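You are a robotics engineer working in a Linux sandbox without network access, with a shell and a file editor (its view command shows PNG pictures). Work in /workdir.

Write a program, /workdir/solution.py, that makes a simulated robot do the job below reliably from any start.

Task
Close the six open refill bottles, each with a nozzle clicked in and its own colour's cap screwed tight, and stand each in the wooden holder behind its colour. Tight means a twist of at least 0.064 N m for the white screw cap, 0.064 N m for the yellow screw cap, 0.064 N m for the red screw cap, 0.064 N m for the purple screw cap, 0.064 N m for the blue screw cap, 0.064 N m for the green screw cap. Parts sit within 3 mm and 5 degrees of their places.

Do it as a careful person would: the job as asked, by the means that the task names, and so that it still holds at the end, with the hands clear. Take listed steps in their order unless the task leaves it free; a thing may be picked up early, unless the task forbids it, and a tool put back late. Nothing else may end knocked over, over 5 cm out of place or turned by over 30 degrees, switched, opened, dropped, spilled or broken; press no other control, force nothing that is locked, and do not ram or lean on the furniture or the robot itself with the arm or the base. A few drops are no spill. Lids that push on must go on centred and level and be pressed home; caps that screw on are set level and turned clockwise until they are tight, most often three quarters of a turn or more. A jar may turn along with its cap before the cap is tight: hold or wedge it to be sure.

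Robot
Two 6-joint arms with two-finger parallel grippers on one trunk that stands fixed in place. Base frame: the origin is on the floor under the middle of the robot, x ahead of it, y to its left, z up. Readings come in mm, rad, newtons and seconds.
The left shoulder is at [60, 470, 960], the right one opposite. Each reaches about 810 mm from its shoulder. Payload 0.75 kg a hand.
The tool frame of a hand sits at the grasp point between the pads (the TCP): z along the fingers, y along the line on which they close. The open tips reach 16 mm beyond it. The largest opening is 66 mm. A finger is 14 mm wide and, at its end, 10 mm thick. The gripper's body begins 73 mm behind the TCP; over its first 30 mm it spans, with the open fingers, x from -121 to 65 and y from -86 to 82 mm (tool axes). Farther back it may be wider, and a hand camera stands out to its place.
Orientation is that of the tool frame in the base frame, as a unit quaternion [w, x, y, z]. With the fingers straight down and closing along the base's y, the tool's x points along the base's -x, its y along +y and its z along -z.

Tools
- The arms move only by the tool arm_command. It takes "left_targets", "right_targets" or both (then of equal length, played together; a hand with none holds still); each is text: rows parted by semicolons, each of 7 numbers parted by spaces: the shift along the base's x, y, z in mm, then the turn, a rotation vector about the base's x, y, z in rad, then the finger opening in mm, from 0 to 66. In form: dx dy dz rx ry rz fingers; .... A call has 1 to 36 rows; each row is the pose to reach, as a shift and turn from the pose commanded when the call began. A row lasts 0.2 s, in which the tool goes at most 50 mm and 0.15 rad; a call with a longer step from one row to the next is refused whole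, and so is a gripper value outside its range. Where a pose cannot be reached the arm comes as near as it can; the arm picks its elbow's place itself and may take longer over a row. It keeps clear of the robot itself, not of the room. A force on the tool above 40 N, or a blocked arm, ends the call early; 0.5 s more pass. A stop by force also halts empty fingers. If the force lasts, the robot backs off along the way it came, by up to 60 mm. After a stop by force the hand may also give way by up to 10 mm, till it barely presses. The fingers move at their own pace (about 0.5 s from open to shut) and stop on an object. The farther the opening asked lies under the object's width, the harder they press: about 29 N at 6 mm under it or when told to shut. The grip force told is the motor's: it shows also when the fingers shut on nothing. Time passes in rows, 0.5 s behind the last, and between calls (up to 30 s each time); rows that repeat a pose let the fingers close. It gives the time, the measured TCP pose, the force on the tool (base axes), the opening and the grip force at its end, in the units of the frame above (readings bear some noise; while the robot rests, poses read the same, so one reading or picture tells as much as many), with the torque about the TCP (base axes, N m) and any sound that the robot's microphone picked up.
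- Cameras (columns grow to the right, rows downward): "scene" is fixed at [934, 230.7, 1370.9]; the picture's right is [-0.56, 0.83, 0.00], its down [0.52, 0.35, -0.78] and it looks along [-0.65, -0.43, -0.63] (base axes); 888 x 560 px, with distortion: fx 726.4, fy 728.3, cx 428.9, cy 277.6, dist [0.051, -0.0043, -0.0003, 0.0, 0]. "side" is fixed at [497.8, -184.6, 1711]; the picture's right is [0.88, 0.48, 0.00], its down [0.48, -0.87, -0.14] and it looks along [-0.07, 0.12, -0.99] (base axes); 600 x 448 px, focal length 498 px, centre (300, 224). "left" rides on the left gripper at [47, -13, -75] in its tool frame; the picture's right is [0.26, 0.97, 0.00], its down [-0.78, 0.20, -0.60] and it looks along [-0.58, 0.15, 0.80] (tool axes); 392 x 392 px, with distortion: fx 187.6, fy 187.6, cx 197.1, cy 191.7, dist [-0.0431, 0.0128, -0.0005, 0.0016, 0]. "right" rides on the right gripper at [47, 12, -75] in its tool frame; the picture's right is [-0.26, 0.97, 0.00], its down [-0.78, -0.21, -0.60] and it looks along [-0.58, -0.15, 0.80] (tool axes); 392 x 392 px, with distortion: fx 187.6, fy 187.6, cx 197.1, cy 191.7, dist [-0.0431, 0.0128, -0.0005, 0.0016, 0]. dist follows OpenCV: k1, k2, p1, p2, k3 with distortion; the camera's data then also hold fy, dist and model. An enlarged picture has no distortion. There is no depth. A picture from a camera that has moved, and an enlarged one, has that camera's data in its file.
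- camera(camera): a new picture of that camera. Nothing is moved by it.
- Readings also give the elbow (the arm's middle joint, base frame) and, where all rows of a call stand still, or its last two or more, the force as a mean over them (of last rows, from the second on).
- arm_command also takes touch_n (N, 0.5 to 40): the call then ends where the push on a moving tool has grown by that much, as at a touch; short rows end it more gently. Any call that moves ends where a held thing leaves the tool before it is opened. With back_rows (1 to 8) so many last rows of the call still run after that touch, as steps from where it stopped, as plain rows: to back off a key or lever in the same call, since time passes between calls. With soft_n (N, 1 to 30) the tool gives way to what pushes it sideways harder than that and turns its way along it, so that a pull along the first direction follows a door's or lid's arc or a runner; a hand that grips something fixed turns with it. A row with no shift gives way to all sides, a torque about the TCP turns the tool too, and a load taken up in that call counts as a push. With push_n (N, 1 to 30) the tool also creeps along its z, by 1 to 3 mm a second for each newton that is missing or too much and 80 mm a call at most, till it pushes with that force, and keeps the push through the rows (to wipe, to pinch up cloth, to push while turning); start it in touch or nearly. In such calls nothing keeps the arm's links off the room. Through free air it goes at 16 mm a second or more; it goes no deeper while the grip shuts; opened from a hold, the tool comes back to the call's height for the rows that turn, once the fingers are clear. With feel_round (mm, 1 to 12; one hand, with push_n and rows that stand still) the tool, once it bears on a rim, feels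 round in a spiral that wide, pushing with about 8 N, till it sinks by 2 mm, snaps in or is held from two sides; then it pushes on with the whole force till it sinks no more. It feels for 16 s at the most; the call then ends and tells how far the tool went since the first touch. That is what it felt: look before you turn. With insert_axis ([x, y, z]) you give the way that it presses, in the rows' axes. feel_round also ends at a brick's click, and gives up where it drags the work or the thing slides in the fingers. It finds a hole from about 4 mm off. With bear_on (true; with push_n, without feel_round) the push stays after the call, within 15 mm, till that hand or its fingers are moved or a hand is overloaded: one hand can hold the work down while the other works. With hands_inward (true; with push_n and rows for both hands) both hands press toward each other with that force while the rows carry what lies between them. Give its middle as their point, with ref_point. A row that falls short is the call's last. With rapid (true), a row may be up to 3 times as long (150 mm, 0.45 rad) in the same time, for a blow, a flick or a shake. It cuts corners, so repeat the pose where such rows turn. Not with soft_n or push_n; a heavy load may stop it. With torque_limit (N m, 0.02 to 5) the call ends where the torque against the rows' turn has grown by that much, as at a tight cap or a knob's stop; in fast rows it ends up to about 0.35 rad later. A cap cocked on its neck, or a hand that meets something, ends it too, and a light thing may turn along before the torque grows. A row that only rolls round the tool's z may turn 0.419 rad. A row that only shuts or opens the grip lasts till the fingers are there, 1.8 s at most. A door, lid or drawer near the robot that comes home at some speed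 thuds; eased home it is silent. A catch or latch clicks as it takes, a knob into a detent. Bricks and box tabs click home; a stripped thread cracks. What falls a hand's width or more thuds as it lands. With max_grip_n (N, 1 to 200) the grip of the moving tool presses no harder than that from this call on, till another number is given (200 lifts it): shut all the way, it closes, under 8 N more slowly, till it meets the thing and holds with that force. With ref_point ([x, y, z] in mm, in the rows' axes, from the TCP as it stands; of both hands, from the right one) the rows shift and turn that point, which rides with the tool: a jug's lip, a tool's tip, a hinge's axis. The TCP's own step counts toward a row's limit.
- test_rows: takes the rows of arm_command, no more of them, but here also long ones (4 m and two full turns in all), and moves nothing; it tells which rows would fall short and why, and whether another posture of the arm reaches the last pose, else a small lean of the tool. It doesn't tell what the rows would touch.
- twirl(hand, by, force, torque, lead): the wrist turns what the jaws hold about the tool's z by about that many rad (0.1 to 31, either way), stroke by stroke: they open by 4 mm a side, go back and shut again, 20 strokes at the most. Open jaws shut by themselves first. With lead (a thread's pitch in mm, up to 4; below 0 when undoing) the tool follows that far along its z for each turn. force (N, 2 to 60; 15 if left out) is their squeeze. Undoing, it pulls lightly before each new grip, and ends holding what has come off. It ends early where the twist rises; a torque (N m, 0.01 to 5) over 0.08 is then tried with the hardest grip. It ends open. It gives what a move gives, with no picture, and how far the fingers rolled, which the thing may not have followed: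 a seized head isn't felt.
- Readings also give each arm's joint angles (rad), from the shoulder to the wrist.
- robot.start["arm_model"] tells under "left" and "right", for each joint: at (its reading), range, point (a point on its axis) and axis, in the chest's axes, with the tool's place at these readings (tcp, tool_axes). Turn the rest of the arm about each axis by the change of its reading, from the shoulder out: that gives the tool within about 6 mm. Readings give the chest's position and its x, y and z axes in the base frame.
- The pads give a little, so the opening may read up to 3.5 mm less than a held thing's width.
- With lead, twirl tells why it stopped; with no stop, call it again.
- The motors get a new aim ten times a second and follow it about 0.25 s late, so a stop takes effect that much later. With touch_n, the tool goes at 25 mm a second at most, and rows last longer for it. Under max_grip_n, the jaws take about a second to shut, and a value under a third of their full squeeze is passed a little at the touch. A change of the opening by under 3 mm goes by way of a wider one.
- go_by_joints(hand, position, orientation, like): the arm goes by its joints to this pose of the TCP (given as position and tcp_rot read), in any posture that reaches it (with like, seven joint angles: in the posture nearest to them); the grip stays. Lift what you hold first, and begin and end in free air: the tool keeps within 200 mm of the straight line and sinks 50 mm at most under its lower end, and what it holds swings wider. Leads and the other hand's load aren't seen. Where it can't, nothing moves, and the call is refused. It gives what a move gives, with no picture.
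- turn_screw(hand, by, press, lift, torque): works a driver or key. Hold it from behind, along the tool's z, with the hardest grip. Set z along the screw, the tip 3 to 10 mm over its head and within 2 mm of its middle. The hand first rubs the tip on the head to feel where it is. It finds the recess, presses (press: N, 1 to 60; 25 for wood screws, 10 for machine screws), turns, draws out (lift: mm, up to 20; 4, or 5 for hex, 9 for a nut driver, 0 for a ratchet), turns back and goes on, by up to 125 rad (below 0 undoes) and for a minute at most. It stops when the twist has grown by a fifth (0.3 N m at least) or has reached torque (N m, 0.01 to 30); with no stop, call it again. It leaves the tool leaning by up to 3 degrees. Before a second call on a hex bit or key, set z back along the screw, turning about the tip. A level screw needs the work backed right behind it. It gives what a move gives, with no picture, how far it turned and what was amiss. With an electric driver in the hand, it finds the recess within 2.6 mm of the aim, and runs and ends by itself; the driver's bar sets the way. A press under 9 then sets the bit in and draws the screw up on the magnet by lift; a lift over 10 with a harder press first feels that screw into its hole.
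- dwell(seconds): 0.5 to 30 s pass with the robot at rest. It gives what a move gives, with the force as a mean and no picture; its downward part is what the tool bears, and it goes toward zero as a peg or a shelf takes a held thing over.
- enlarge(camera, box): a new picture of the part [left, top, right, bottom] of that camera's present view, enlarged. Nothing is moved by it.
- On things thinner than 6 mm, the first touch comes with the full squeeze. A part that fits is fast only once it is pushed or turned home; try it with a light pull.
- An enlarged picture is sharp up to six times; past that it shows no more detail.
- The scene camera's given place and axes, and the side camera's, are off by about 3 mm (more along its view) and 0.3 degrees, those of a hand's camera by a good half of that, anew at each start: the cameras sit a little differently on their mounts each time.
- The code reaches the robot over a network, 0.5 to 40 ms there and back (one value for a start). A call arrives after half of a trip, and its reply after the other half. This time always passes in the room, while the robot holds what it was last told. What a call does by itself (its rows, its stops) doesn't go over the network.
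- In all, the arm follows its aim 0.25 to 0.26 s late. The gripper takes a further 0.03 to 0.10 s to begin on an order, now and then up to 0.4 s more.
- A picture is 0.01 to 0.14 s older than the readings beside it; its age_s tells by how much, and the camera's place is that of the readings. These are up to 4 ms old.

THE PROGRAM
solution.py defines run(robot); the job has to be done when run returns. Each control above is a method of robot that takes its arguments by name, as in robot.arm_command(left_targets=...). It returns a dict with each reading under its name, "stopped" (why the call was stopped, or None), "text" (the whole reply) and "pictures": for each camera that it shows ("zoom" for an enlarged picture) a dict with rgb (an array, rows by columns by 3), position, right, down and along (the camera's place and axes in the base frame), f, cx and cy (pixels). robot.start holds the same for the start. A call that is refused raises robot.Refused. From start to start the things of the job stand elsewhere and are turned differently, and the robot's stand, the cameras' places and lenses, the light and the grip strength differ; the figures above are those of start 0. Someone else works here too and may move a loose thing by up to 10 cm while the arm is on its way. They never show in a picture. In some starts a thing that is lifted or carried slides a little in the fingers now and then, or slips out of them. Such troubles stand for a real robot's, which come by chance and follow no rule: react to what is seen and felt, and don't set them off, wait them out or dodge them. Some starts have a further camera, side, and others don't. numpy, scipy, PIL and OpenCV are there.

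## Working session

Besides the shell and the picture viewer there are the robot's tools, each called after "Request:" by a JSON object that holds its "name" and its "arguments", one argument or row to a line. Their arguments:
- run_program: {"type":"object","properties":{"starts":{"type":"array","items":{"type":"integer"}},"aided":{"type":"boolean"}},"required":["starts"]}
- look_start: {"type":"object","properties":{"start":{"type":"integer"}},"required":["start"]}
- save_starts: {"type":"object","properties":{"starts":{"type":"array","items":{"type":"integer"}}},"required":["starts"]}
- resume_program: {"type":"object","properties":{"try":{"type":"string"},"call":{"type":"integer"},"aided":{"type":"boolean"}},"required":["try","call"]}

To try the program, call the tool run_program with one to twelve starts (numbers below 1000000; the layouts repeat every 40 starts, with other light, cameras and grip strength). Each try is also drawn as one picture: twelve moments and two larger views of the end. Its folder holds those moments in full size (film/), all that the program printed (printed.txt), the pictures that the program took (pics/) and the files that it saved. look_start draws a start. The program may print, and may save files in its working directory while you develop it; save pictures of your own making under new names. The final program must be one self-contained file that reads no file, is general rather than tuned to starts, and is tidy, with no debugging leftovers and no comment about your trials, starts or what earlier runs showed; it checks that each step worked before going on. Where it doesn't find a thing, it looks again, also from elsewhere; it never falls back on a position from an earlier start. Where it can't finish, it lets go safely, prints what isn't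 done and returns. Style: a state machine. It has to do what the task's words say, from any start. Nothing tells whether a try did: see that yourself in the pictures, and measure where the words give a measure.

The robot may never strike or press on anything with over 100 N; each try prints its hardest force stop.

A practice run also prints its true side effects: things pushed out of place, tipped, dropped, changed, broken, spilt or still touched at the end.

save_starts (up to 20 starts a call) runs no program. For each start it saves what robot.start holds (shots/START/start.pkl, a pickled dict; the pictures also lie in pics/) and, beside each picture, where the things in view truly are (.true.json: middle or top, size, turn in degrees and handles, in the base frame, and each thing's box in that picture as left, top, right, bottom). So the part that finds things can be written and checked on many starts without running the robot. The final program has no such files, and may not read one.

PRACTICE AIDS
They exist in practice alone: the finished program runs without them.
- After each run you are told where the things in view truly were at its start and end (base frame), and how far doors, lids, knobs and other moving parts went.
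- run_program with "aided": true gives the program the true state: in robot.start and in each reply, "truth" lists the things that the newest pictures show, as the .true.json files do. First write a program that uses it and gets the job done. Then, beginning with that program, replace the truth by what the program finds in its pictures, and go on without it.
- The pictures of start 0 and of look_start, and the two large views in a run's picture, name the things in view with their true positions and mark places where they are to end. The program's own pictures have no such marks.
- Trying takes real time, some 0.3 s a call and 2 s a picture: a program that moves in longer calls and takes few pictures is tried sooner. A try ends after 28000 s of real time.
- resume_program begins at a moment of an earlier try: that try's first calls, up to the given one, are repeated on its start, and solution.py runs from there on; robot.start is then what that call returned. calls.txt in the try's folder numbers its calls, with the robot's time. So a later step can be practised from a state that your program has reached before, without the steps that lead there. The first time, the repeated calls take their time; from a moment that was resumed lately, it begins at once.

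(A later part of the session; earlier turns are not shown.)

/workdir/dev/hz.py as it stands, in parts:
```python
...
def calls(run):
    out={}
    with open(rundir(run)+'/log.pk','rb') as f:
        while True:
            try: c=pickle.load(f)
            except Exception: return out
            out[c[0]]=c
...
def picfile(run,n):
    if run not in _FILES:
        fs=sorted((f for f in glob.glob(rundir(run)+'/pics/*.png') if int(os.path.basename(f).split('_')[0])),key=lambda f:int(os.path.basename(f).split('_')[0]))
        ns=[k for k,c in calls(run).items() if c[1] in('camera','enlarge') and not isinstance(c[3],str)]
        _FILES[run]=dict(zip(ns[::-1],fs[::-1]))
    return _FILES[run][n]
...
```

```bash
cd /workdir; cat src/p9_job.py; cat dev/hz.py
```

```text
# ---------------------------------------------------------------------------
# The job, as a state machine: each state does its part and returns the next.
# ---------------------------------------------------------------------------

PATIENCE = 7
MOST_CARRIES = 6
MOST_STROKES = 7
TILES = corners(np.arange(270, 760, 120), np.arange(-420, 450, 140), (TABLE + 25,))
SWIVELS = (0.0, 0.9, -0.9)
STAGES = {"nozzle": "has no nozzle clicked in", "cap": "has no cap on", "screw": "is not screwed tight",
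          "shelve": "is not in the holder"}


class Job:
    """A step is a colour with the stage that its bottle has come to."""

    def __init__(self, robot):
        self.robot, self.world = robot, World(robot)
        self.planner = Planner(self.world)
        self.hands = Hands(self.world, self.planner)
        self.labels, self.holes, self.workplaces = np.zeros((6, 4)), {}, {}
        self.step = self.carry = None
        self.failures, self.efforts = collections.Counter(), collections.Counter()
        self.blocked, self.lost, self.tightened = set(), set(), set()
        self.inspected = False
        self.state = self.find_holder

    def advance(self):
        try:
            self.state = self.state()
        except (Trouble, self.robot.Refused) as trouble:
            print(f"Trouble: {trouble}.")
            if isinstance(trouble, Blocked):
                self.blocked.add(self.step)
            if self.world.held() or not isinstance(trouble, Blocked):
                self.failures[self.step] += 1
            hopeless = self.failures[self.step] > PATIENCE + 3 or self.failures.total() > 10 * PATIENCE
            self.state = self.give_up if hopeless else self.recover

    def stage(self, colour):
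        """What a colour's bottle needs next."""
        bottle = self.world.bottles[colour]
        if colour in self.tightened:
            return None if bottle.seen and bottle.parent is self.world.holder else "shelve"
        if bottle.shape is CLOSED_BOTTLE or self.world.riders(bottle, "cap"):
            return "screw"
        return "cap" if bottle.shape is PLUGGED_BOTTLE else "nozzle"

    def sought(self):
        return [thing for thing in self.world.missing() if thing not in self.lost]

    def scan(self, view, centre, astray=False):
        """Study a view, and seek what is missing round a point in it; returns what turns up."""
        world = self.world
        world.study(view)
        parts = [thing for thing in self.sought() if thing is not world.holder]
        found = find_parts(world, view, parts, norm(BENCH - centre[:2]) < 150, astray)
        if found:
            world.study(view)
        shown, bare = bareness(world, view)
        self.planner.shown += shown
        self.planner.bare += bare
        if world.holder.seen and not self.holes:
            self.labels += label_samples(world, view)
        return found

    def verify(self, thing, eye):
        """Look from a second side at a thing that has turned up; tells whether it is really there."""
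        world, arm, looks = self.world, self.nearest_arm(thing.middle()), 0
        for swivel in SWIVELS:
            if self.hands.outlook(arm, thing.middle(), swivel):
                view = world.picture(arm.side, thing.middle(), 80)
                if unit(view.eye - thing.middle()) @ unit(eye - thing.middle()) < 0.96:
                    looks += 1
                    if find_stance(world, view, thing, eye) and thing in world.study(view):
                        world.study_closely(world.fixed, [thing], 50)
                        return thing.seen
        return not looks

    def nearest_arm(self, point):
        held = self.world.held()
        return held[0].parent if held else self.world.arms[min(SIDES, key=lambda side: norm(point - SHOULDER[side]))]

    def park(self):
        for arm in self.world.arms.values():
            self.hands.park(arm)

    def undertake(self, carry):
        """Settle on a carry, unless the step has had too many."""
        if np.isinf(carry.cost) or self.efforts[self.step] >= MOST_CARRIES + self.failures[self.step]:
            raise Blocked(f"there is no way to carry the {carry.thing} to its place")
        self.efforts[self.step] += 1
        self.carry, self.inspected = carry, False
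        return self.take

    def undertake_aside(self, thing):
        """Settle on a carry that stands a thing on the bench near by."""
        spots = self.planner.nearest_spots(thing)
        if not spots:
            raise Blocked(f"there is no room for the {thing}")
        return self.undertake(min((self.planner.route(thing, Spot(spot)) for spot in spots[:12:4]),
                                  key=lambda carry: carry.cost))

    def check_place(self, bottle):
        """A bottle that does not stand upright on its hole's floor does not count as shelved."""
        hole = self.holes[bottle.colour]
        if bottle.parent is hole.carrier and (norm(bottle.pose()[0] - hole.origin()) > 4 or bottle.lean() > 0.08):
            bottle.hand_over(None, np.zeros(6))
            raise Trouble(f"the {bottle} does not stand properly in the holder")

    # The states ---------------------------------------------------------------

    def find_holder(self):
        world, hands = self.world, self.hands
        self.park()
        views = itertools.chain((world.picture(name) for name in world.fixed),
                                (world.picture(self.nearest_arm(tile).side) for tile in TILES[14:21]
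                                 if hands.outlook(self.nearest_arm(tile), tile, 0)))
        for view in views:
            score, pose = find_holder(world, view)
            if score > 0.55:
                world.holder.turn_up(pose, spread([8, 8, 0.1], [0, 0, 0.03]))
                if world.holder in world.study(view):
                    return self.choose if self.holes else self.survey
        print("The holder was not found.")
        return self.give_up

    def survey(self):
        """Look over the bench round the holder, and learn the errors of both arms on the way."""
        world, holder = self.world, self.world.holder
        front, along = place(holder.pose(), np.array([-70.0, -40.0, 25.0])), holder.pose()[1][:, 1]
        for centre in (front + along * run for run in (0, -170, 170)):
            for name in world.fixed:
                self.scan(world.picture(name, centre, 130), centre)
        for arm, inward in zip(world.arms.values(), (1, -1)):
            for run, swivel in ((60, 0), (150, 1.0), (0, -1.0)):
                centre = front + along * run * inward
                if self.hands.outlook(arm, centre, swivel * inward):
                    world.study(world.picture(arm.side))
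                    self.scan(world.picture(arm.side, centre, 130), centre)
        holes = {colour: Socket(holder, HOLDER.holes[index] * [1, 1, 0] + Z * HOLDER.floor, IN_HOLE)
                 for colour, index in label_order(self.labels).items()}
        reach = {colour: min(norm(holes[colour].origin() - point) for point in SHOULDER.values()) for colour in holes}
        self.holes = {colour: holes[colour] for colour in sorted(holes, key=reach.get, reverse=True)}
        self.planner.take_stock()
        return self.choose

    def search(self):
        """Seek what is missing: first where it was last, then ever farther off and from the hands."""
        world, hands = self.world, self.hands
        if world.holder in self.sought():
            return self.find_holder
        first = self.sought()[0]
        kin = [first] if first.witnesses else [thing for thing in world.placed() if thing.kind == first.kind]
        focus = np.r_[np.mean([thing.middle()[:2] for thing in kin or [world.holder]], 0), TABLE + 25]
        tiles = sorted(TILES, key=lambda tile: norm(tile - focus))
        for by_hand, centres in ((False, [focus]), (True, [focus] * 3), (False, tiles), (True, tiles[:21])):
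            for centre, swivel in zip(centres, itertools.cycle(SWIVELS)):
                arm = self.nearest_arm(centre)
                for name in [arm.side] if by_hand else world.fixed:
                    if not by_hand:
                        self.park()
                    elif not hands.outlook(arm, centre, swivel):
                        continue
                    view = world.picture(name, centre, 130)
                    found, eye = self.scan(view, centre, astray=True), view.eye
                    for thing in found:
                        world.study_closely([name], [thing], 50)
                    for thing in found:
                        thing.placed = thing.seen = bool(thing.seen and thing.witnesses and self.verify(thing, eye))
                    if first.seen:
                        self.planner.take_stock()
                        return self.choose
        print(f"The {first} was not found.")
        self.lost.add(first)
        self.hands.forget(first)
        return self.choose

    def choose(self):
        world = self.world
        if self.sought():
            return self.search
        if world.held():
            return self.deliver
        steps = [(colour, self.stage(colour)) for colour in self.holes if world.bottles[colour].seen]
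        steps = [step for step in steps if step[1] and self.failures[step] < PATIENCE]
        if steps and self.blocked.issuperset(steps) and self.planner.gap > -FINGER_GAP:
            return self.dare
        steps = [step for step in steps if step not in self.blocked]
        if not steps:
            return self.finish if self.inspected else self.inspect
        self.step = min(steps, key=lambda step: step[1] != "nozzle")
        return {"nozzle": self.plan_nozzle, "cap": self.plan_cap,
                "screw": self.plan_screwing, "shelve": self.plan_shelving}[self.step[1]]

    def dare(self):
        """Things stand too close for every step that is left, so the fingers may brush past them for once."""
        self.planner.gap -= FINGER_GAP
        self.blocked.clear()
        return self.choose

    def plan_nozzle(self):
        world, planner = self.world, self.planner
        bottle = world.bottles[self.step[0]]
        if bottle.lies():
            return self.undertake_aside(bottle)
        goal = Socket(bottle, Z * NOZZLE_SEAT, IN_MOUTH)
        nozzles = world.riders(bottle) or [thing for thing in world.riders(None, "nozzle") if thing.seen]
        if not nozzles:
            raise Blocked(f"there is no nozzle for the {bottle}")
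        best = min((planner.direct(COLLAR, nozzle, goal) for nozzle in nozzles),
                   key=lambda carry: (carry.cost, carry.station.cost))
        return self.undertake(best if best.cost < 6 * CARRY_COST else planner.route(best.thing, goal))

    def plan_cap(self):
        colour, planner = self.step[0], self.planner
        bottle, cap = self.world.bottles[colour], self.world.caps[colour]
        if not cap.seen:
            raise Blocked(f"the {cap} is missing")
        if np.isinf(planner.pick_table(SKIRT, cap).min()):
            return self.undertake_aside(cap)
        if bottle.lies() or norm(self.workplaces.get(colour, 0) - bottle.pose()[0]) > 8:
            spot = planner.workplace(bottle, self.holes[colour], cap)
            self.workplaces[colour] = bottle.pose()[0] if spot is None else spot
            if spot is not None:
                return self.undertake(planner.route(bottle, Spot(spot)))
        return self.undertake(planner.route(cap, Socket(bottle, Z * CAP_REST, ON_NECK)))

    def plan_screwing(self):
        """A bottle whose cap cannot be turned where it stands is moved; a cap that is loose comes off first."""
        colour, world, planner = self.step[0], self.world, self.planner
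        bottle, cap = world.bottles[colour], world.caps[colour]
        if not bottle.lies() and np.isfinite(planner.screw_costs(bottle.pose()[0], [bottle, cap]).min()):
            return self.screw
        if bottle.shape is not CLOSED_BOTTLE:
            if not bottle.lies() and cap.local()[0][2] > CAP_REST - 1:
                self.workplaces.pop(colour, None)
                return self.undertake_aside(cap)
            world.join(bottle)
        return self.undertake(planner.route(bottle, Spot(planner.workplace(bottle, self.holes[colour]))))

    def plan_shelving(self):
        return self.undertake(self.planner.route(self.world.bottles[self.step[0]], self.holes[self.step[0]]))

    def take(self):
        self.hands.take(self.carry.thing, self.carry.station)
        return self.deliver

    def deliver(self):
        thing, goal = self.carry.thing, self.carry.goal
        self.hands.put(thing, goal)
        self.planner.gap = FINGER_GAP
        self.blocked.clear()
        if goal.fitting is IN_MOUTH and thing in self.world.things:
            if thing.local()[0][2] > NOZZLE_SEAT + 2.0:
                raise Trouble(f"the nozzle in the {goal.carrier} has not clicked in")
            self.world.plug(goal.carrier)
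        elif goal.fitting is IN_HOLE:
            self.check_place(thing)
        return self.choose

    def screw(self):
        bottle, cap = self.world.bottles[self.step[0]], self.world.caps[self.step[0]]
        self.efforts[self.step, "strokes"] += 1
        if self.efforts[self.step, "strokes"] > MOST_STROKES + self.failures[self.step]:
            raise Blocked(f"the {cap} does not get tight")
        if bottle.shape is CLOSED_BOTTLE:
            self.world.part(bottle)
        if self.hands.stroke(bottle, cap):
            self.world.join(bottle)
            self.tightened.add(bottle.colour)
        return self.choose

    def recover(self):
        """Get the hands up and clear after a trouble; a load that keeps failing is set down, to be taken anew."""
        for arm in self.world.arms.values():
            self.hands.rise(arm)
        if self.world.held() and (self.step in self.blocked or self.failures[self.step] >= 3):
            return self.put_aside
        return self.choose if self.holes else self.find_holder

    def put_aside(self):
        for thing in self.world.held():
            self.hands.put_aside(thing)
        self.blocked.discard(self.step)
        return self.choose

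    def inspect(self):
        """A last look at the holder, from the fixed cameras and from a hand; what was lost is sought again."""
        world, holder = self.world, self.world.holder
        self.inspected = True
        self.lost.clear()
        self.park()
        for centre in (place(holder.pose(), np.array([0.0, run, 50.0])) for run in (-70, 70)):
            for name in world.fixed:
                world.study(world.picture(name, centre, 110))
        arm = self.nearest_arm(holder.middle())
        if self.hands.outlook(arm, holder.middle(), 0):
            world.study(world.picture(arm.side))
        for bottle in world.riders(holder):
            self.check_place(bottle)
        return self.choose

    def give_up(self):
        """Let go of a load on the bench, or failing that as low as the arm will go."""
        for thing in self.world.held():
            for attempt in (self.hands.put_aside, self.hands.let_go):
                with contextlib.suppress(Trouble, self.robot.Refused):
                    if thing.held():
                        attempt(thing)
        return self.finish

    def finish(self):
        with contextlib.suppress(Trouble, self.robot.Refused):
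            self.park()
        for colour, bottle in self.world.bottles.items():
            if self.stage(colour):
                print(f"Not done: the {bottle} {STAGES[self.stage(colour)]}.")
        return None


def run(robot):
    job = Job(robot)
    while job.state:
        job.advance()
"""development harness: logs, checkpoints, replay"""
import sys,pickle,time,json,os,gzip,glob,traceback,copyreg
sys.path.insert(0,'/workdir/dev')
import sol
from sol import *
sol.Grip.__new__.__defaults__=(2.0,)
np.set_printoptions(precision=2,suppress=True,linewidth=220)
class Rec:
    def __init__(s,robot):
        s._r=robot; s.start=robot.start; s.Refused=robot.Refused; s.n=0; s.last=robot.start; s.f=open('log.pk','wb'); s.truth={}; s.note(robot.start)
    def note(s,r):
        if 'truth' in r: s.tr=r['truth']
    def __getattr__(s,n):
        f=getattr(s._r,n)
        def g(**kw):
            s.n+=1
            try: r=f(**kw)
            except s.Refused as e:
                pickle.dump((s.n,n,kw,str(e)),s.f); s.f.flush(); T('REFUSED',e); raise
            q=dict(r)
            if 'pictures' in q: q['pictures']={k:{a:b for a,b in p.items() if a!='rgb'} for k,p in q['pictures'].items()}
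            pickle.dump((s.n,n,kw,q),s.f); s.f.flush(); s.note(r)
            if 'clock' in r:
                s.last=r; x=extra(r)
                if x or r.get('stopped'): T('   !',s.n,r.get('stopped'),x)
            return r
        return g
def extra(r): return [l for l in r['text'].split('\n') if l.strip() and not l.startswith(('left_','right_','clock','chest')) and 'allow' not in l and not l.startswith('truth')][:3]
def calls(run):
    out={}
    with open(rundir(run)+'/log.pk','rb') as f:
        while True:
            try: c=pickle.load(f)
            except Exception: return out
            out[c[0]]=c
def rundir(run): return glob.glob('/workdir/runs/%03d_start%s'%(int(str(run).split('_')[0]),(str(run).split('_')+['*'])[1]))[0]
_FILES={}
def picfile(run,n):
    if run not in _FILES:
        fs=sorted((f for f in glob.glob(rundir(run)+'/pics/*.png') if int(os.path.basename(f).split('_')[0])),key=lambda f:int(os.path.basename(f).split('_')[0]))
        ns=[k for k,c in calls(run).items() if c[1] in('camera','enlarge') and not isinstance(c[3],str)]
        _FILES[run]=dict(zip(ns[::-1],fs[::-1]))
    return _FILES[run][n]
def picture(run,c):
    r=dict(c[3]); r['pictures']={k:dict(p,rgb=cv2.imread(picfile(run,c[0]))[...,::-1].copy()) for k,p in r['pictures'].items()}
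    return r
class Done(BaseException): pass
class Replay:
    class Refused(Exception): pass
    def __init__(s,run,stop=1e9): s.run=run; s.c=calls(run); s.n=0; s.stop=stop; s.last={'clock':0}; s.tr=[]
    def __getattr__(s,n):
        def g(**kw):
            if n=='dwell' and s.c.get(s.n+1,[0,0])[1]!='dwell':
                return next(s.c[k][3] for k in range(s.n,0,-1) if 'left_position' in s.c[k][3])
            s.n+=1
            if s.n>s.stop or s.n not in s.c: raise Done()
            c=s.c[s.n]
            if c[1]!=n: print('DIVERGED at',s.n,n,'logged',c[1]); raise Done()
            if isinstance(c[3],str): raise s.Refused(c[3])
            r=picture(s.run,c) if c[3].get('pictures') else c[3]
            if 'truth' in r: s.tr=r['truth']
            if 'clock' in r: s.last=r
            return r
        return g
def _bare(d): v=View.__new__(View); v.__dict__.update(d); return v
class _P(pickle.Pickler):
    def persistent_id(s,o):
        if isinstance(o,(Rec,Replay)): return 'robot'
        if isinstance(o,(Lathe,Rack,Fitting)):
            for k,v in vars(sol).items():
                if v is o: return k
    def reducer_override(s,o):
        if isinstance(o,View): return _bare,({k:v for k,v in vars(o).items() if k not in('rgb','smooth','layers')},)
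        return NotImplemented
class _U(pickle.Unpickler):
    def persistent_load(s,i): return s.robot if i=='robot' else getattr(sol,i)
def save(job,robot):
    os.makedirs('ck',exist_ok=True); p='ck/%04d.gz'%robot.n
    if not os.path.exists(p):
        with gzip.open(p,'wb',1) as f: _P(f).dump(job)
def load(run,n,robot):
    u=_U(gzip.open(rundir(run)+'/ck/%04d.gz'%n)); u.robot=robot; robot.n=n; job=u.load()
    for t in [*job.world.things,*job.world.caps.values()]:
        for k in ('shaky','clicked'): vars(t).setdefault(k,False)
    vars(job.planner).setdefault('gap',2.5)
    for a in job.world.arms.values(): vars(a).setdefault('reached',a.joints); vars(a).setdefault('fresh',True)
    return job
def cks(run): return sorted(int(os.path.basename(p)[:4]) for p in glob.glob(rundir(run)+'/ck/*.gz'))
OUT=[None]
def T(*a):
    if OUT[0]: print(*a,file=OUT[0],flush=True)
def tag(t): return (t.colour[0]+t.kind[0].upper()) if t.kind in('bottle','cap') else t.kind[0].upper()
def true_of(robot,t):
    """true centre minus believed centre, true tilt, true yaw"""
    c=[x for x in getattr(robot,'tr',[]) if t.kind in x['name'].split()[-1] and (t.kind in('nozzle','holder') or x['name'].startswith(t.colour))]
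    if not c: return None
    mid=place(t.pose(),Z*{'bottle':35,'cap':20.1,'nozzle':15.3,'holder':12}[t.kind])
    x=min(c,key=lambda x:norm(np.array(x['centre'])-mid)); return np.array(x['centre'])-mid,x['tilt'],x['yaw']
def err(robot,t):
    e=true_of(robot,t) if 'tr' in vars(robot) else None
    return '' if e is None or (t.kind=='nozzle' and norm(e[0])>25) else '%s:[%.1f %.1f %.1f]t%d/%.0f'%(tag(t),*e[0],e[1],np.degrees(t.lean()))
HOOK=[None]
def wrap(cls,name,before=None,after=None):
    f=getattr(cls,name)
    def g(s,*a,**k):
        if before: before(s,*a,**k)
        r=f(s,*a,**k)
        if after: after(s,r,*a,**k)
        return r
    g.__name__=name; setattr(cls,name,g)
def _obs(W,fits,view,things=None):
    cam=[k for k,c in W.cameras.items() if c is view.camera][0]
    T('    pic',W.robot.n,cam,'f%.0f'%view.focal[0],' '.join('%s%d%s'%(tag(t.thing),round(f*100),'' if t.share>.6 else '~') for t,f in fits.items()))
    if HOOK[0]: HOOK[0](W,view,fits)
wrap(World,'observe',after=_obs)
wrap(Hands,'peer',after=lambda s,r,arm,things,*a:T('   peer',*[err(s.world.robot,t) for t in things],*(['local',t.local()[0],np.degrees(t.local()[1][:2,2])] if (t:=things[0]).parent else [])))
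def _bear(s,r,arm,thing,point,sink,force=None,roll=0,**k): T('   bear',s.world.robot.n,'F',force,'off',thing.pose()[0]-point,'lean %.1f'%np.degrees(thing.lean()),'f',arm.force,'mz',arm.moment[2],'w',arm.width,'q5 %.2f'%arm.joints[5])
wrap(Hands,'bear',after=_bear)
def _settle(s,r,pose,tol,**k): g=gap(s.pose(),pose); T('   settle',s.robot.n,g[:3],np.degrees(g[3:]),'fz',s.force[2])
wrap(Arm,'settle',after=_settle)
wrap(Arm,'grip',after=lambda s,r,o,**k:T('   grip',s.robot.n,o,'w',s.width,s.squeeze))
wrap(Hands,'sink',after=lambda s,r,arm,thing,goal,mark,off:T('   sink',s.world.robot.n,mark,r,thing.pose()[0]-goal.origin(),'f',arm.force))
def _stroke(s,r,b,c):
    R=s.world.robot; a,k=(true_of(R,t) if 'tr' in vars(R) else None for t in(b,c))
    T('  stroke',r,'h %.2f'%c.local()[0][2],'rel yaw',(k[2]-a[2])%360 if a and k else None,'mz',np.array(MZ)); MZ.clear()
MZ=[]
wrap(Hands,'bear',after=lambda s,r,arm,thing,point,sink,force=None,roll=0:MZ.append(arm.moment[2]) if roll else None)
wrap(Hands,'stroke',after=_stroke)
def _take(s,thing,st,*a): T('  take',thing,st.arm.side,'at',thing.pose()[0].round(),'tilt %.0f'%np.degrees(np.arccos(min(1,-st.pose[1][2,2]))),'q',st.arm.solve(st.pose),'cost %.1f'%st.cost)
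wrap(Hands,'take',before=_take)
wrap(Hands,'put',before=lambda s,thing,goal:T('  put',thing,'to',goal.carrier,goal.origin().round()))
def report(job):
    R=job.robot; T('  world',' '.join((err(R,t) or tag(t))+('' if t.seen else '?')+'w%d'%len(t.witnesses) for t in job.world.things))
    for a in job.world.arms.values(): T('  arm',a.side,a.belief.mean[a.errors][:6]*1000,a.belief.mean[a.errors][6:9],'mount',a.belief.mean[a.camera.part][:3])
def drive(job,robot,until=None,ck=True):
    t0=time.time(); real=sol.__dict__.get('print',print)
    def both(*a): T('PRINT',*a); (print(robot.n,*a) if ck else None)
    sol.print=both
    try:
        while job.state:
            name=job.state.__name__
            if ck: save(job,robot)
            if until and until(job): break
            if name!='choose': T('== %d %s %s t=%.0f real=%.0f cpu=%.0f'%(robot.n,name,job.step,robot.last['clock'],time.time()-t0,time.process_time()))
            job.advance()
            if name in('survey','search'): report(job)
    except Done: pass
    except Exception: T(traceback.format_exc()); raise
    T('END',robot.n,'real=%.0f cpu=%.0f'%(time.time()-t0,time.process_time()))
def make(resume=None,until=None,prep=None,blind=False):
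    def run(robot):
        robot=Rec(robot); OUT[0]=open('trace.txt','w')
        if blind and not resume and int(robot.start['left_position'][0])%2:
            robot.start=dict(robot.start,pictures={k:v for k,v in robot.start['pictures'].items() if k!='side'})
        T('CAMS',list(robot.start.get('pictures',())))
        job=load(*resume,robot) if resume else Job(robot)
        if resume: job.state=getattr(job,job.state.__name__)
        if prep: prep(job)
        drive(job,robot,until)
    return run
def draw(W,view,s=2,fits=None):
    im=cv2.resize(view.rgb[...,::-1],None,fx=s,fy=s,interpolation=cv2.INTER_CUBIC)
    for t in (fits or {t:None for t in W.traces(view,W.placed())}):
        for u in t.pixels(): cv2.circle(im,tuple(np.round(((u+0.5)*s-0.5)*8).astype(int).tolist()),6,(255,0,255),-1,cv2.LINE_AA,3)
        if fits: cv2.putText(im,'%s%.0f'%(tag(t.thing),fits[t]*100),tuple((t.pixels().mean(0)*s).astype(int).tolist()),0,0.45,(0,255,255),1)
    cv2.putText(im,str(W.robot.n),(4,16),0,0.6,(0,0,255),2)
    return im
def tile(ims,cols,out,scale=1):
    h=max(i.shape[0] for i in ims);w=max(i.shape[1] for i in ims);rows=(len(ims)+cols-1)//cols
    S=np.zeros((rows*h,cols*w,3),np.uint8)
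    for k,i in enumerate(ims): S[k//cols*h:k//cols*h+i.shape[0],k%cols*w:k%cols*w+i.shape[1]]=i
    if scale!=1: S=cv2.resize(S,None,fx=scale,fy=scale,interpolation=cv2.INTER_AREA)
    cv2.imwrite(out,S,[cv2.IMWRITE_JPEG_QUALITY,90])
def replay(run,pics,verbose=False,height=560,cols=3):
    """draws the fits in the given pictures, replaying from the checkpoint before each"""
    ims=[]; OUT[0]=sys.stdout if verbose else None
    def hook(W,view,fits):
        if W.robot.n in want: shots[W.robot.n]=draw(W,view,height/view.size[1],fits)
    HOOK[0]=hook; groups={}; shots={}
    for p in pics: groups.setdefault(max(c for c in cks(run) if c<p),[]).append(p)
    for c,want in groups.items():
        R=Replay(run,max(want)); job=load(run,c,R); drive(job,R,ck=False)
    ims=[shots[k][:,max(0,(shots[k].shape[1]-height)//2):][:,:height] if len(shots)>2 else shots[k] for k in sorted(shots)]
    if ims: tile(ims,min(cols,len(ims)),'/workdir/view/a.jpg')
    return job
if __name__=='__main__':
    replay(sys.argv[1],[int(a) for a in sys.argv[2:] if a.isdigit()],'-v' in sys.argv,900 if '-b' in sys.argv else 520)
```

```bash
cd /workdir; cat > /tmp/casts.py <<'EOF'
import sys; sys.path.insert(0,'/workdir/dev')
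from hz import *
def cast(rgb):
    rgb=cv2.GaussianBlur(rgb.astype(np.float32),(0,0),0.8)[::2,::2]
    top = rgb.max(2)
    grey = rgb[(rgb.min(2) > 0.62 * top) & (top > 40) & (top < 200)]
    return np.median(grey / grey.mean(1, keepdims=True), 0) if len(grey)>100 else np.full(3,np.nan)
for d in sorted(glob.glob('runs/040_start*')):
    run='040_'+d.split('start')[1]
    C=calls(run); out={}
    ns=[k for k,c in C.items() if c[1] in('camera','enlarge') and not isinstance(c[3],str)]
    for k in ns[:110]:
        c=C[k]; rgb=cv2.imread(picfile(run,k))[...,::-1]
        out.setdefault((c[2]['camera'],c[1]),[]).append(cast(rgb))
    for f in glob.glob(d+'/pics/000_*.png'):
        out.setdefault((os.path.basename(f)[4:-4],'start'),[]).append(cast(cv2.imread(f)[...,::-1]))
    print(run)
    for cam in('scene','side','left','right'):
        s=''
        for kind in('start','camera','enlarge'):
            if (cam,kind) in out:
                a=np.array(out[cam,kind]); b=(a[:,0]-a[:,2])*100; g=(a[:,1]-1)*100
                s+=' | %s n%d rb %.0f [%.0f %.0f] g %.0f'%(kind,len(a),np.nanmedian(b),np.nanmin(b),np.nanmax(b),np.nanmedian(g))
        print('  ',cam,s)
EOF
python3 /tmp/casts.py
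```

```text
040_133
   scene  | start n1 rb 0 [0 0] g 3 | camera n1 rb 0 [0 0] g 3 | enlarge n38 rb -6 [-11 2] g 2
   side  | start n1 rb 17 [17 17] g -0
   left  | start n1 rb 17 [17 17] g -1 | camera n5 rb 17 [15 18] g -1 | enlarge n8 rb 17 [14 20] g -1
   right  | start n1 rb 26 [26 26] g 1 | camera n16 rb 19 [15 24] g 0 | enlarge n42 rb 15 [-12 28] g 0
040_134
   scene  | start n1 rb 20 [20 20] g 0 | camera n1 rb 21 [21 21] g 0 | enlarge n38 rb 22 [19 24] g -0
   side  | start n1 rb 31 [31 31] g -1
   left  | start n1 rb 22 [22 22] g 2 | camera n3 rb 22 [20 23] g 2 | enlarge n3 rb 23 [22 24] g 2
   right  | start n1 rb 24 [24 24] g 0 | camera n17 rb 25 [17 27] g 0 | enlarge n48 rb 21 [-11 27] g -0
040_135
   scene  | start n1 rb 17 [17 17] g 0 | camera n1 rb 17 [17 17] g 1 | enlarge n51 rb 19 [17 25] g 1
   side  | start n1 rb 27 [27 27] g -1
   left  | start n1 rb 16 [16 16] g 1 | camera n3 rb 17 [15 17] g 1 | enlarge n3 rb 16 [16 17] g 0
   right  | start n1 rb 24 [24 24] g 2 | camera n10 rb 15 [11 17] g 1 | enlarge n42 rb 14 [-22 18] g 1
040_137
   scene  | start n1 rb 8 [8 8] g -1 | camera n1 rb 6 [6 6] g -1 | enlarge n40 rb 7 [5 11] g -1
   side  | start n1 rb 11 [11 11] g -1
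   left  | start n1 rb 14 [14 14] g -0 | camera n3 rb 14 [14 14] g -0 | enlarge n3 rb 15 [14 16] g -1
   right  | start n1 rb 15 [15 15] g -0 | camera n17 rb 15 [11 17] g -0 | enlarge n46 rb 11 [-17 16] g -1
040_139
   scene  | start n1 rb 17 [17 17] g -0 | camera n1 rb 17 [17 17] g -0 | enlarge n39 rb 18 [15 20] g -1
   side  | start n1 rb 7 [7 7] g -1
   left  | start n1 rb 17 [17 17] g -0 | camera n5 rb 18 [15 18] g -0 | enlarge n9 rb 16 [15 18] g -0
   right  | start n1 rb 23 [23 23] g 1 | camera n16 rb 17 [15 20] g -0 | enlarge n40 rb 14 [-17 19] g -1
040_140
   scene  | start n1 rb 32 [32 32] g -0 | camera n1 rb 32 [32 32] g -0 | enlarge n37 rb 32 [31 37] g -0
   side  | start n1 rb 26 [26 26] g 2
   left  | start n1 rb 28 [28 28] g 2 | camera n5 rb 29 [29 30] g 2 | enlarge n8 rb 29 [24 32] g 2
   right  | start n1 rb 36 [36 36] g 1 | camera n16 rb 36 [35 40] g 1 | enlarge n43 rb 34 [-10 37] g 0
040_142
   scene  | start n1 rb 15 [15 15] g 0 | camera n1 rb 13 [13 13] g 0 | enlarge n38 rb 17 [12 26] g 0
   side  | start n1 rb 17 [17 17] g 0
   left  | start n1 rb 17 [17 17] g 0 | camera n3 rb 17 [16 18] g 0 | enlarge n3 rb 18 [17 18] g -0
   right  | start n1 rb 28 [28 28] g -0 | camera n18 rb 27 [25 30] g -0 | enlarge n47 rb 25 [-6 31] g -0
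040_143
   scene  | start n1 rb 17 [17 17] g 1 | camera n1 rb 14 [14 14] g 1 | enlarge n35 rb 17 [15 19] g 1
   side  | start n1 rb 22 [22 22] g 1
   left  | start n1 rb 33 [33 33] g -1 | camera n3 rb 33 [33 34] g -1 | enlarge n3 rb 35 [32 35] g -1
   right  | start n1 rb 27 [27 27] g 0 | camera n19 rb 31 [27 35] g 0 | enlarge n49 rb 28 [12 34] g -0
040_144
   scene  | start n1 rb 29 [29 29] g 2 | camera n1 rb 25 [25 25] g 2 | enlarge n39 rb 34 [27 36] g 2
   side  | start n1 rb 20 [20 20] g 1
   left  | start n1 rb 27 [27 27] g 1 | camera n3 rb 27 [26 28] g 1 | enlarge n3 rb 27 [26 28] g 1
   right  | start n1 rb 36 [36 36] g 1 | camera n18 rb 34 [30 35] g 1 | enlarge n46 rb 30 [4 37] g 1
040_146
   scene  | start n1 rb 32 [32 32] g -0 | camera n1 rb 32 [32 32] g -0 | enlarge n35 rb 36 [33 37] g -0
   side  | start n1 rb 28 [28 28] g -0
   left  | start n1 rb 28 [28 28] g 2 | camera n3 rb 27 [27 29] g 2 | enlarge n3 rb 28 [27 30] g 2
   right  | start n1 rb 36 [36 36] g -0 | camera n20 rb 34 [32 38] g -0 | enlarge n48 rb 30 [-6 38] g -0
040_147
   scene  | start n1 rb 14 [14 14] g -1 | camera n1 rb 10 [10 10] g -1 | enlarge n5 rb 17 [12 19] g -1
   side  | start n1 rb 16 [16 16] g -1
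   left  | start n1 rb 13 [13 13] g 1 | camera n4 rb 13 [12 14] g 1 | enlarge n3 rb 12 [12 12] g 0
   right  | start n1 rb 24 [24 24] g -1 | camera n28 rb 23 [19 29] g -1 | enlarge n69 rb 21 [-16 25] g -1
040_148
   scene  | start n1 rb 17 [17 17] g 2 | camera n1 rb 17 [17 17] g 2 | enlarge n39 rb 22 [15 27] g 2
   side  | start n1 rb 16 [16 16] g 1
   left  | start n1 rb 28 [28 28] g 1 | camera n4 rb 28 [26 29] g 1 | enlarge n3 rb 29 [28 30] g 1
   right  | start n1 rb 23 [23 23] g 2 | camera n17 rb 22 [18 27] g 2 | enlarge n46 rb 20 [-16 26] g 2
```

```bash
cd /workdir; grep -n "PRINT" -B12 runs/040_start147/trace.txt | cut -c1-200 | head -90; grep -n "PRINT" runs/040_start143/trace.txt | head -5; head -30 runs/040_start143/trace.txt | cut -c1-220
```

```text
171-   settle 176 [-1.48 -0.77 -0.39] [-0.12  0.39  0.12] fz 4.5
172-    pic 177 right f581 N72~ N76
173-   peer N:[-0.9 1.8 -0.2]t0/0
174-   settle 180 [-0.31  0.28  0.8 ] [-0.07 -0.14 -0.15] fz -2.1
175-   grip 181 0 w 10.6 28.1
176-== 181 deliver ('yellow', 'nozzle') t=238 real=587 cpu=81
177-  put nozzle to yellow bottle [360. 155. 812.]
178-    pic 183 right f426 rB76~ bB61~ N64 N72
179-    pic 186 right f188 H60~ rC88 bC96~ wC90 N61
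180-   settle 188 [0.57 0.27 1.04] [-0.02 -0.03  0.1 ] fz -1.4
181-    pic 189 right f446 H89~ rC75~ N77
182-    pic 191 right f352 H88~ yB18~ rC89 wC70~ N78
183:PRINT Trouble: the yellow bottle does not show where it should be.
184-== 191 recover ('yellow', 'nozzle') t=257 real=625 cpu=84
185-== 192 deliver ('yellow', 'nozzle') t=259 real=628 cpu=84
186-  put nozzle to yellow bottle [360. 155. 812.]
187-    pic 193 right f426 H94~ rC88 wC78~ N86
188-    pic 195 right f188 H63~ rC79 bC95~ wC88 N73
189-    pic 197 right f185 H59~ rC84 bC95~ wC88 N77
190-   settle 199 [ 0.05 -0.32  1.52] [ 0.02 -0.08  0.  ] fz 0.1
191-    pic 200 right f446 H89~ rC60~ N88~
192-    pic 202 right f352 H87~ rC88 wC69~ N74~
193:PRINT Trouble: the yellow bottle does not show where it should be.
--
904-   settle 910 [ 0.58  0.82 -0.35] [-0.14 -0.11  0.12] fz 2.7
905-    pic 911 right f396 yC85
906-   peer yC:[-0.8 1.0 -0.2]t0/0
907-   settle 912 [-0.42  0.5  -0.41] [0.24 0.07 0.29] fz -2.2
908-   grip 913 0 w 24.0 27.4
909-== 913 deliver ('yellow', 'cap') t=1169 real=2394 cpu=292
910-  put yellow cap to yellow bottle [360. 155. 812.]
911-    pic 915 right f373 wB88~ yC80
912-    pic 917 right f188 H66~ wB75 yC77
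913-   settle 919 [-1.07 -0.86 -1.78] [-0.37  0.25 -0.1 ] fz 0.0
914-    pic 920 right f374 H93~ yC81
915-    pic 922 right f304 H81~ yC77
916:PRINT Trouble: the yellow bottle does not show where it should be.
917-== 922 recover ('yellow', 'cap') t=1177 real=2407 cpu=293
918-== 923 deliver ('yellow', 'cap') t=1178 real=2409 cpu=293
919-  put yellow cap to yellow bottle [360. 155. 812.]
920-    pic 925 right f373 H75~ yC77
921-    pic 927 right f188 wB79 yC67
922-    pic 929 right f185 wB72 yC67
923-   settle 932 [0.72 1.08 2.03] [ 0.46 -0.15 -0.02] fz -0.1
924-    pic 933 right f381 yC65
925-    pic 935 right f308 H79~ yC65
926:PRINT Trouble: the yellow bottle does not show where it should be.
--
929-    pic 937 scene f1843 wC61
930-    pic 939 right f545 H70~ rB82~ yB84 yC79
931-  world H:[-1.0 1.4 0.3]t0/0w11 rB:[-0.5 1.3 -0.9]t0/0w14 yB:[-0.4 1.5 -0.0]t0/0w10 gB:[-0.7 1.5 -0.4]t0/0w13 bB:[-0.9 1.9 -0.3]t0/0w15 pB:[-0.7 1.6 -0.6]t0/0w13 wB:[-1.1 1.5 0.0]t0/0w13 yC:[-0.7 
932-  arm left [  5.79   2.74   1.05 -34.63  40.82  22.6 ] [10.21  1.45  0.47] mount [ 0.9  -0.04  0.54]
933-  arm right [-24.58  11.8    4.51  81.52  18.09  -8.85] [ 4.84 -4.99 -0.57] mount [ 3.44 -1.45  1.23]
934-== 939 deliver ('yellow', 'cap') t=1196 real=2444 cpu=300
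935-  put yellow cap to yellow bottle [359. 154. 812.]
936-    pic 941 right f374 H72~ rB56~ yB82 gB68~ bB67~ wB73 yC67
937-    pic 943 right f188 H62~ wB79 yC76
938-   settle 945 [ 0.35 -0.35  1.28] [ 0.18 -0.33  0.03] fz -1.0
939-    pic 946 right f381 H93~ yC63
940-    pic 948 right f305 H81~ yC67
941:PRINT Trouble: the yellow bottle does not show where it should be.
300:PRINT Trouble: the yellow cap slipped out of the fingers.
972:PRINT Trouble: the blue bottle slipped out of the fingers.
1205:PRINT Trouble: the green bottle slipped out of the fingers.
1488:PRINT Trouble: the white bottle does not stand properly in the holder.
1527:PRINT Trouble: the white bottle does not stand properly in the holder.
CAMS ['scene', 'right', 'left']
== 0 find_holder None t=0 real=0 cpu=1
    pic 9 right f188 H63
== 9 survey None t=17 real=40 cpu=12
    pic 11 scene f1847 H0
    pic 11 scene f1847 H0 gB65 bB83 wB84 rC26~ yC55 gC85 N84 N89 N91
    pic 11 scene f1847 H0 gB65 bB83 wB84 rC27~ yC57 gC87 N84 N89 N90
    pic 13 scene f1566 H0 gB15~ bB86 wB81 rC18 yC60 gC84 N90 N87 N91
    pic 13 scene f1566 H0 gB15~ bB86 wB81 rC18 yC60 gC84 N90 N87 N91
    pic 13 scene f1566 H0 rB85 gB15~ bB87 wB81 yC60 gC84 pC76 N90 N87 N91 N88 N79 N88
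    pic 15 scene f2115 H0 gB65 wB86 gC87
    pic 15 scene f2115 H0 gB65 pB74 wB86 rC80 gC83 bC78 wC58
    pic 18 left f188 H10 rB76 gB71 bB73 pB74 wB75 rC87 yC87~ gC78 bC75 wC82 N100 N100 N100 N100 N88 N100
    pic 20 left f557 H0 gB88 bB69 pB70 wB72 yC50~ gC81 wC65 N95 N95 N95 N91 N95 N94
    pic 22 left f188 bB83~ pB80 wB96~ rC85 yC40~ bC90 wC87
    pic 24 left f468 H51~ pB86 bC88 wC92
    pic 24 left f468 H50~ yB87 pB88 bC90 wC94
    pic 26 left f188 H61~ rB89 yB83 gB95~ bB55 pB77 wB68 rC88 yC68 gC72 bC81 pC78 wC90 N100~
    pic 28 left f590 rB79 gB93~ bB78 wB63 yC80 gC81 pC78 wC72 N94~ N92~
    pic 31 right f188 H48 rB84 bB82 wB100~ yC87 pC81 N100 N100 N84 N86 N96 N95
    pic 33 right f467 H15 rB85 bB88 wB100~ yC72 N84 N87 N89 N91 N87 N85
    pic 33 right f467 H45 rB84 bB88 wB100~ yC72 N84 N89 N87 N91 N87 N85
    pic 35 right f188 H54~ rB84 bB92 wB75 yC88 gC85 pC87 N100 N94 N91 N100 N91 N100
    pic 37 right f464 rB75 bB79 yC46~ pC75 N87 N87 N83 N88 N84 N83
    pic 39 right f188 H44 rB93 yB76 gB74 bB77 pB83 wB62 rC80 yC62~ gC66 bC100 pC80 wC78 N72 N63 N68 N68 N73 N67
    pic 41 right f467 H18 gB76 bB87 pB69~ wB79 yC63~ gC67 bC77 wC74 N69 N62
    pic 41 right f467 H47 gB75 bB88 pB66~ wB79 yC64~ gC65 bC79 wC74 N67 N61
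  world H:[-0.8 45.8 0.0]t0/0w5 rB:[-0.3 1.6 0.0]t0/0w5 yB:[-2.2 0.8 0.0]t0/0w3 gB:[-1.6 1.3 0.1]t0/0w3 bB:[-0.4 1.5 0.1]t0/0w5 pB:[-1.9 0.9 0.1]t0/0w3 wB:[-0.9 1.5 0.1]t0/0w4 rC:[-1.5 -0.0 -0.1]t0/0w3 yC:[-0.8 0.4 -0.2]
  arm left [ 12.22  -0.02   3.   -45.86 -46.1  -31.76] [-6.2   1.96  0.92] mount [ 0.49 -0.08 -0.22]
  arm right [ -9.17   2.11  -0.62  40.5  -12.95 -98.95] [-1.07 -4.01 -1.18] mount [ 1.87 -0.04  0.77]
```

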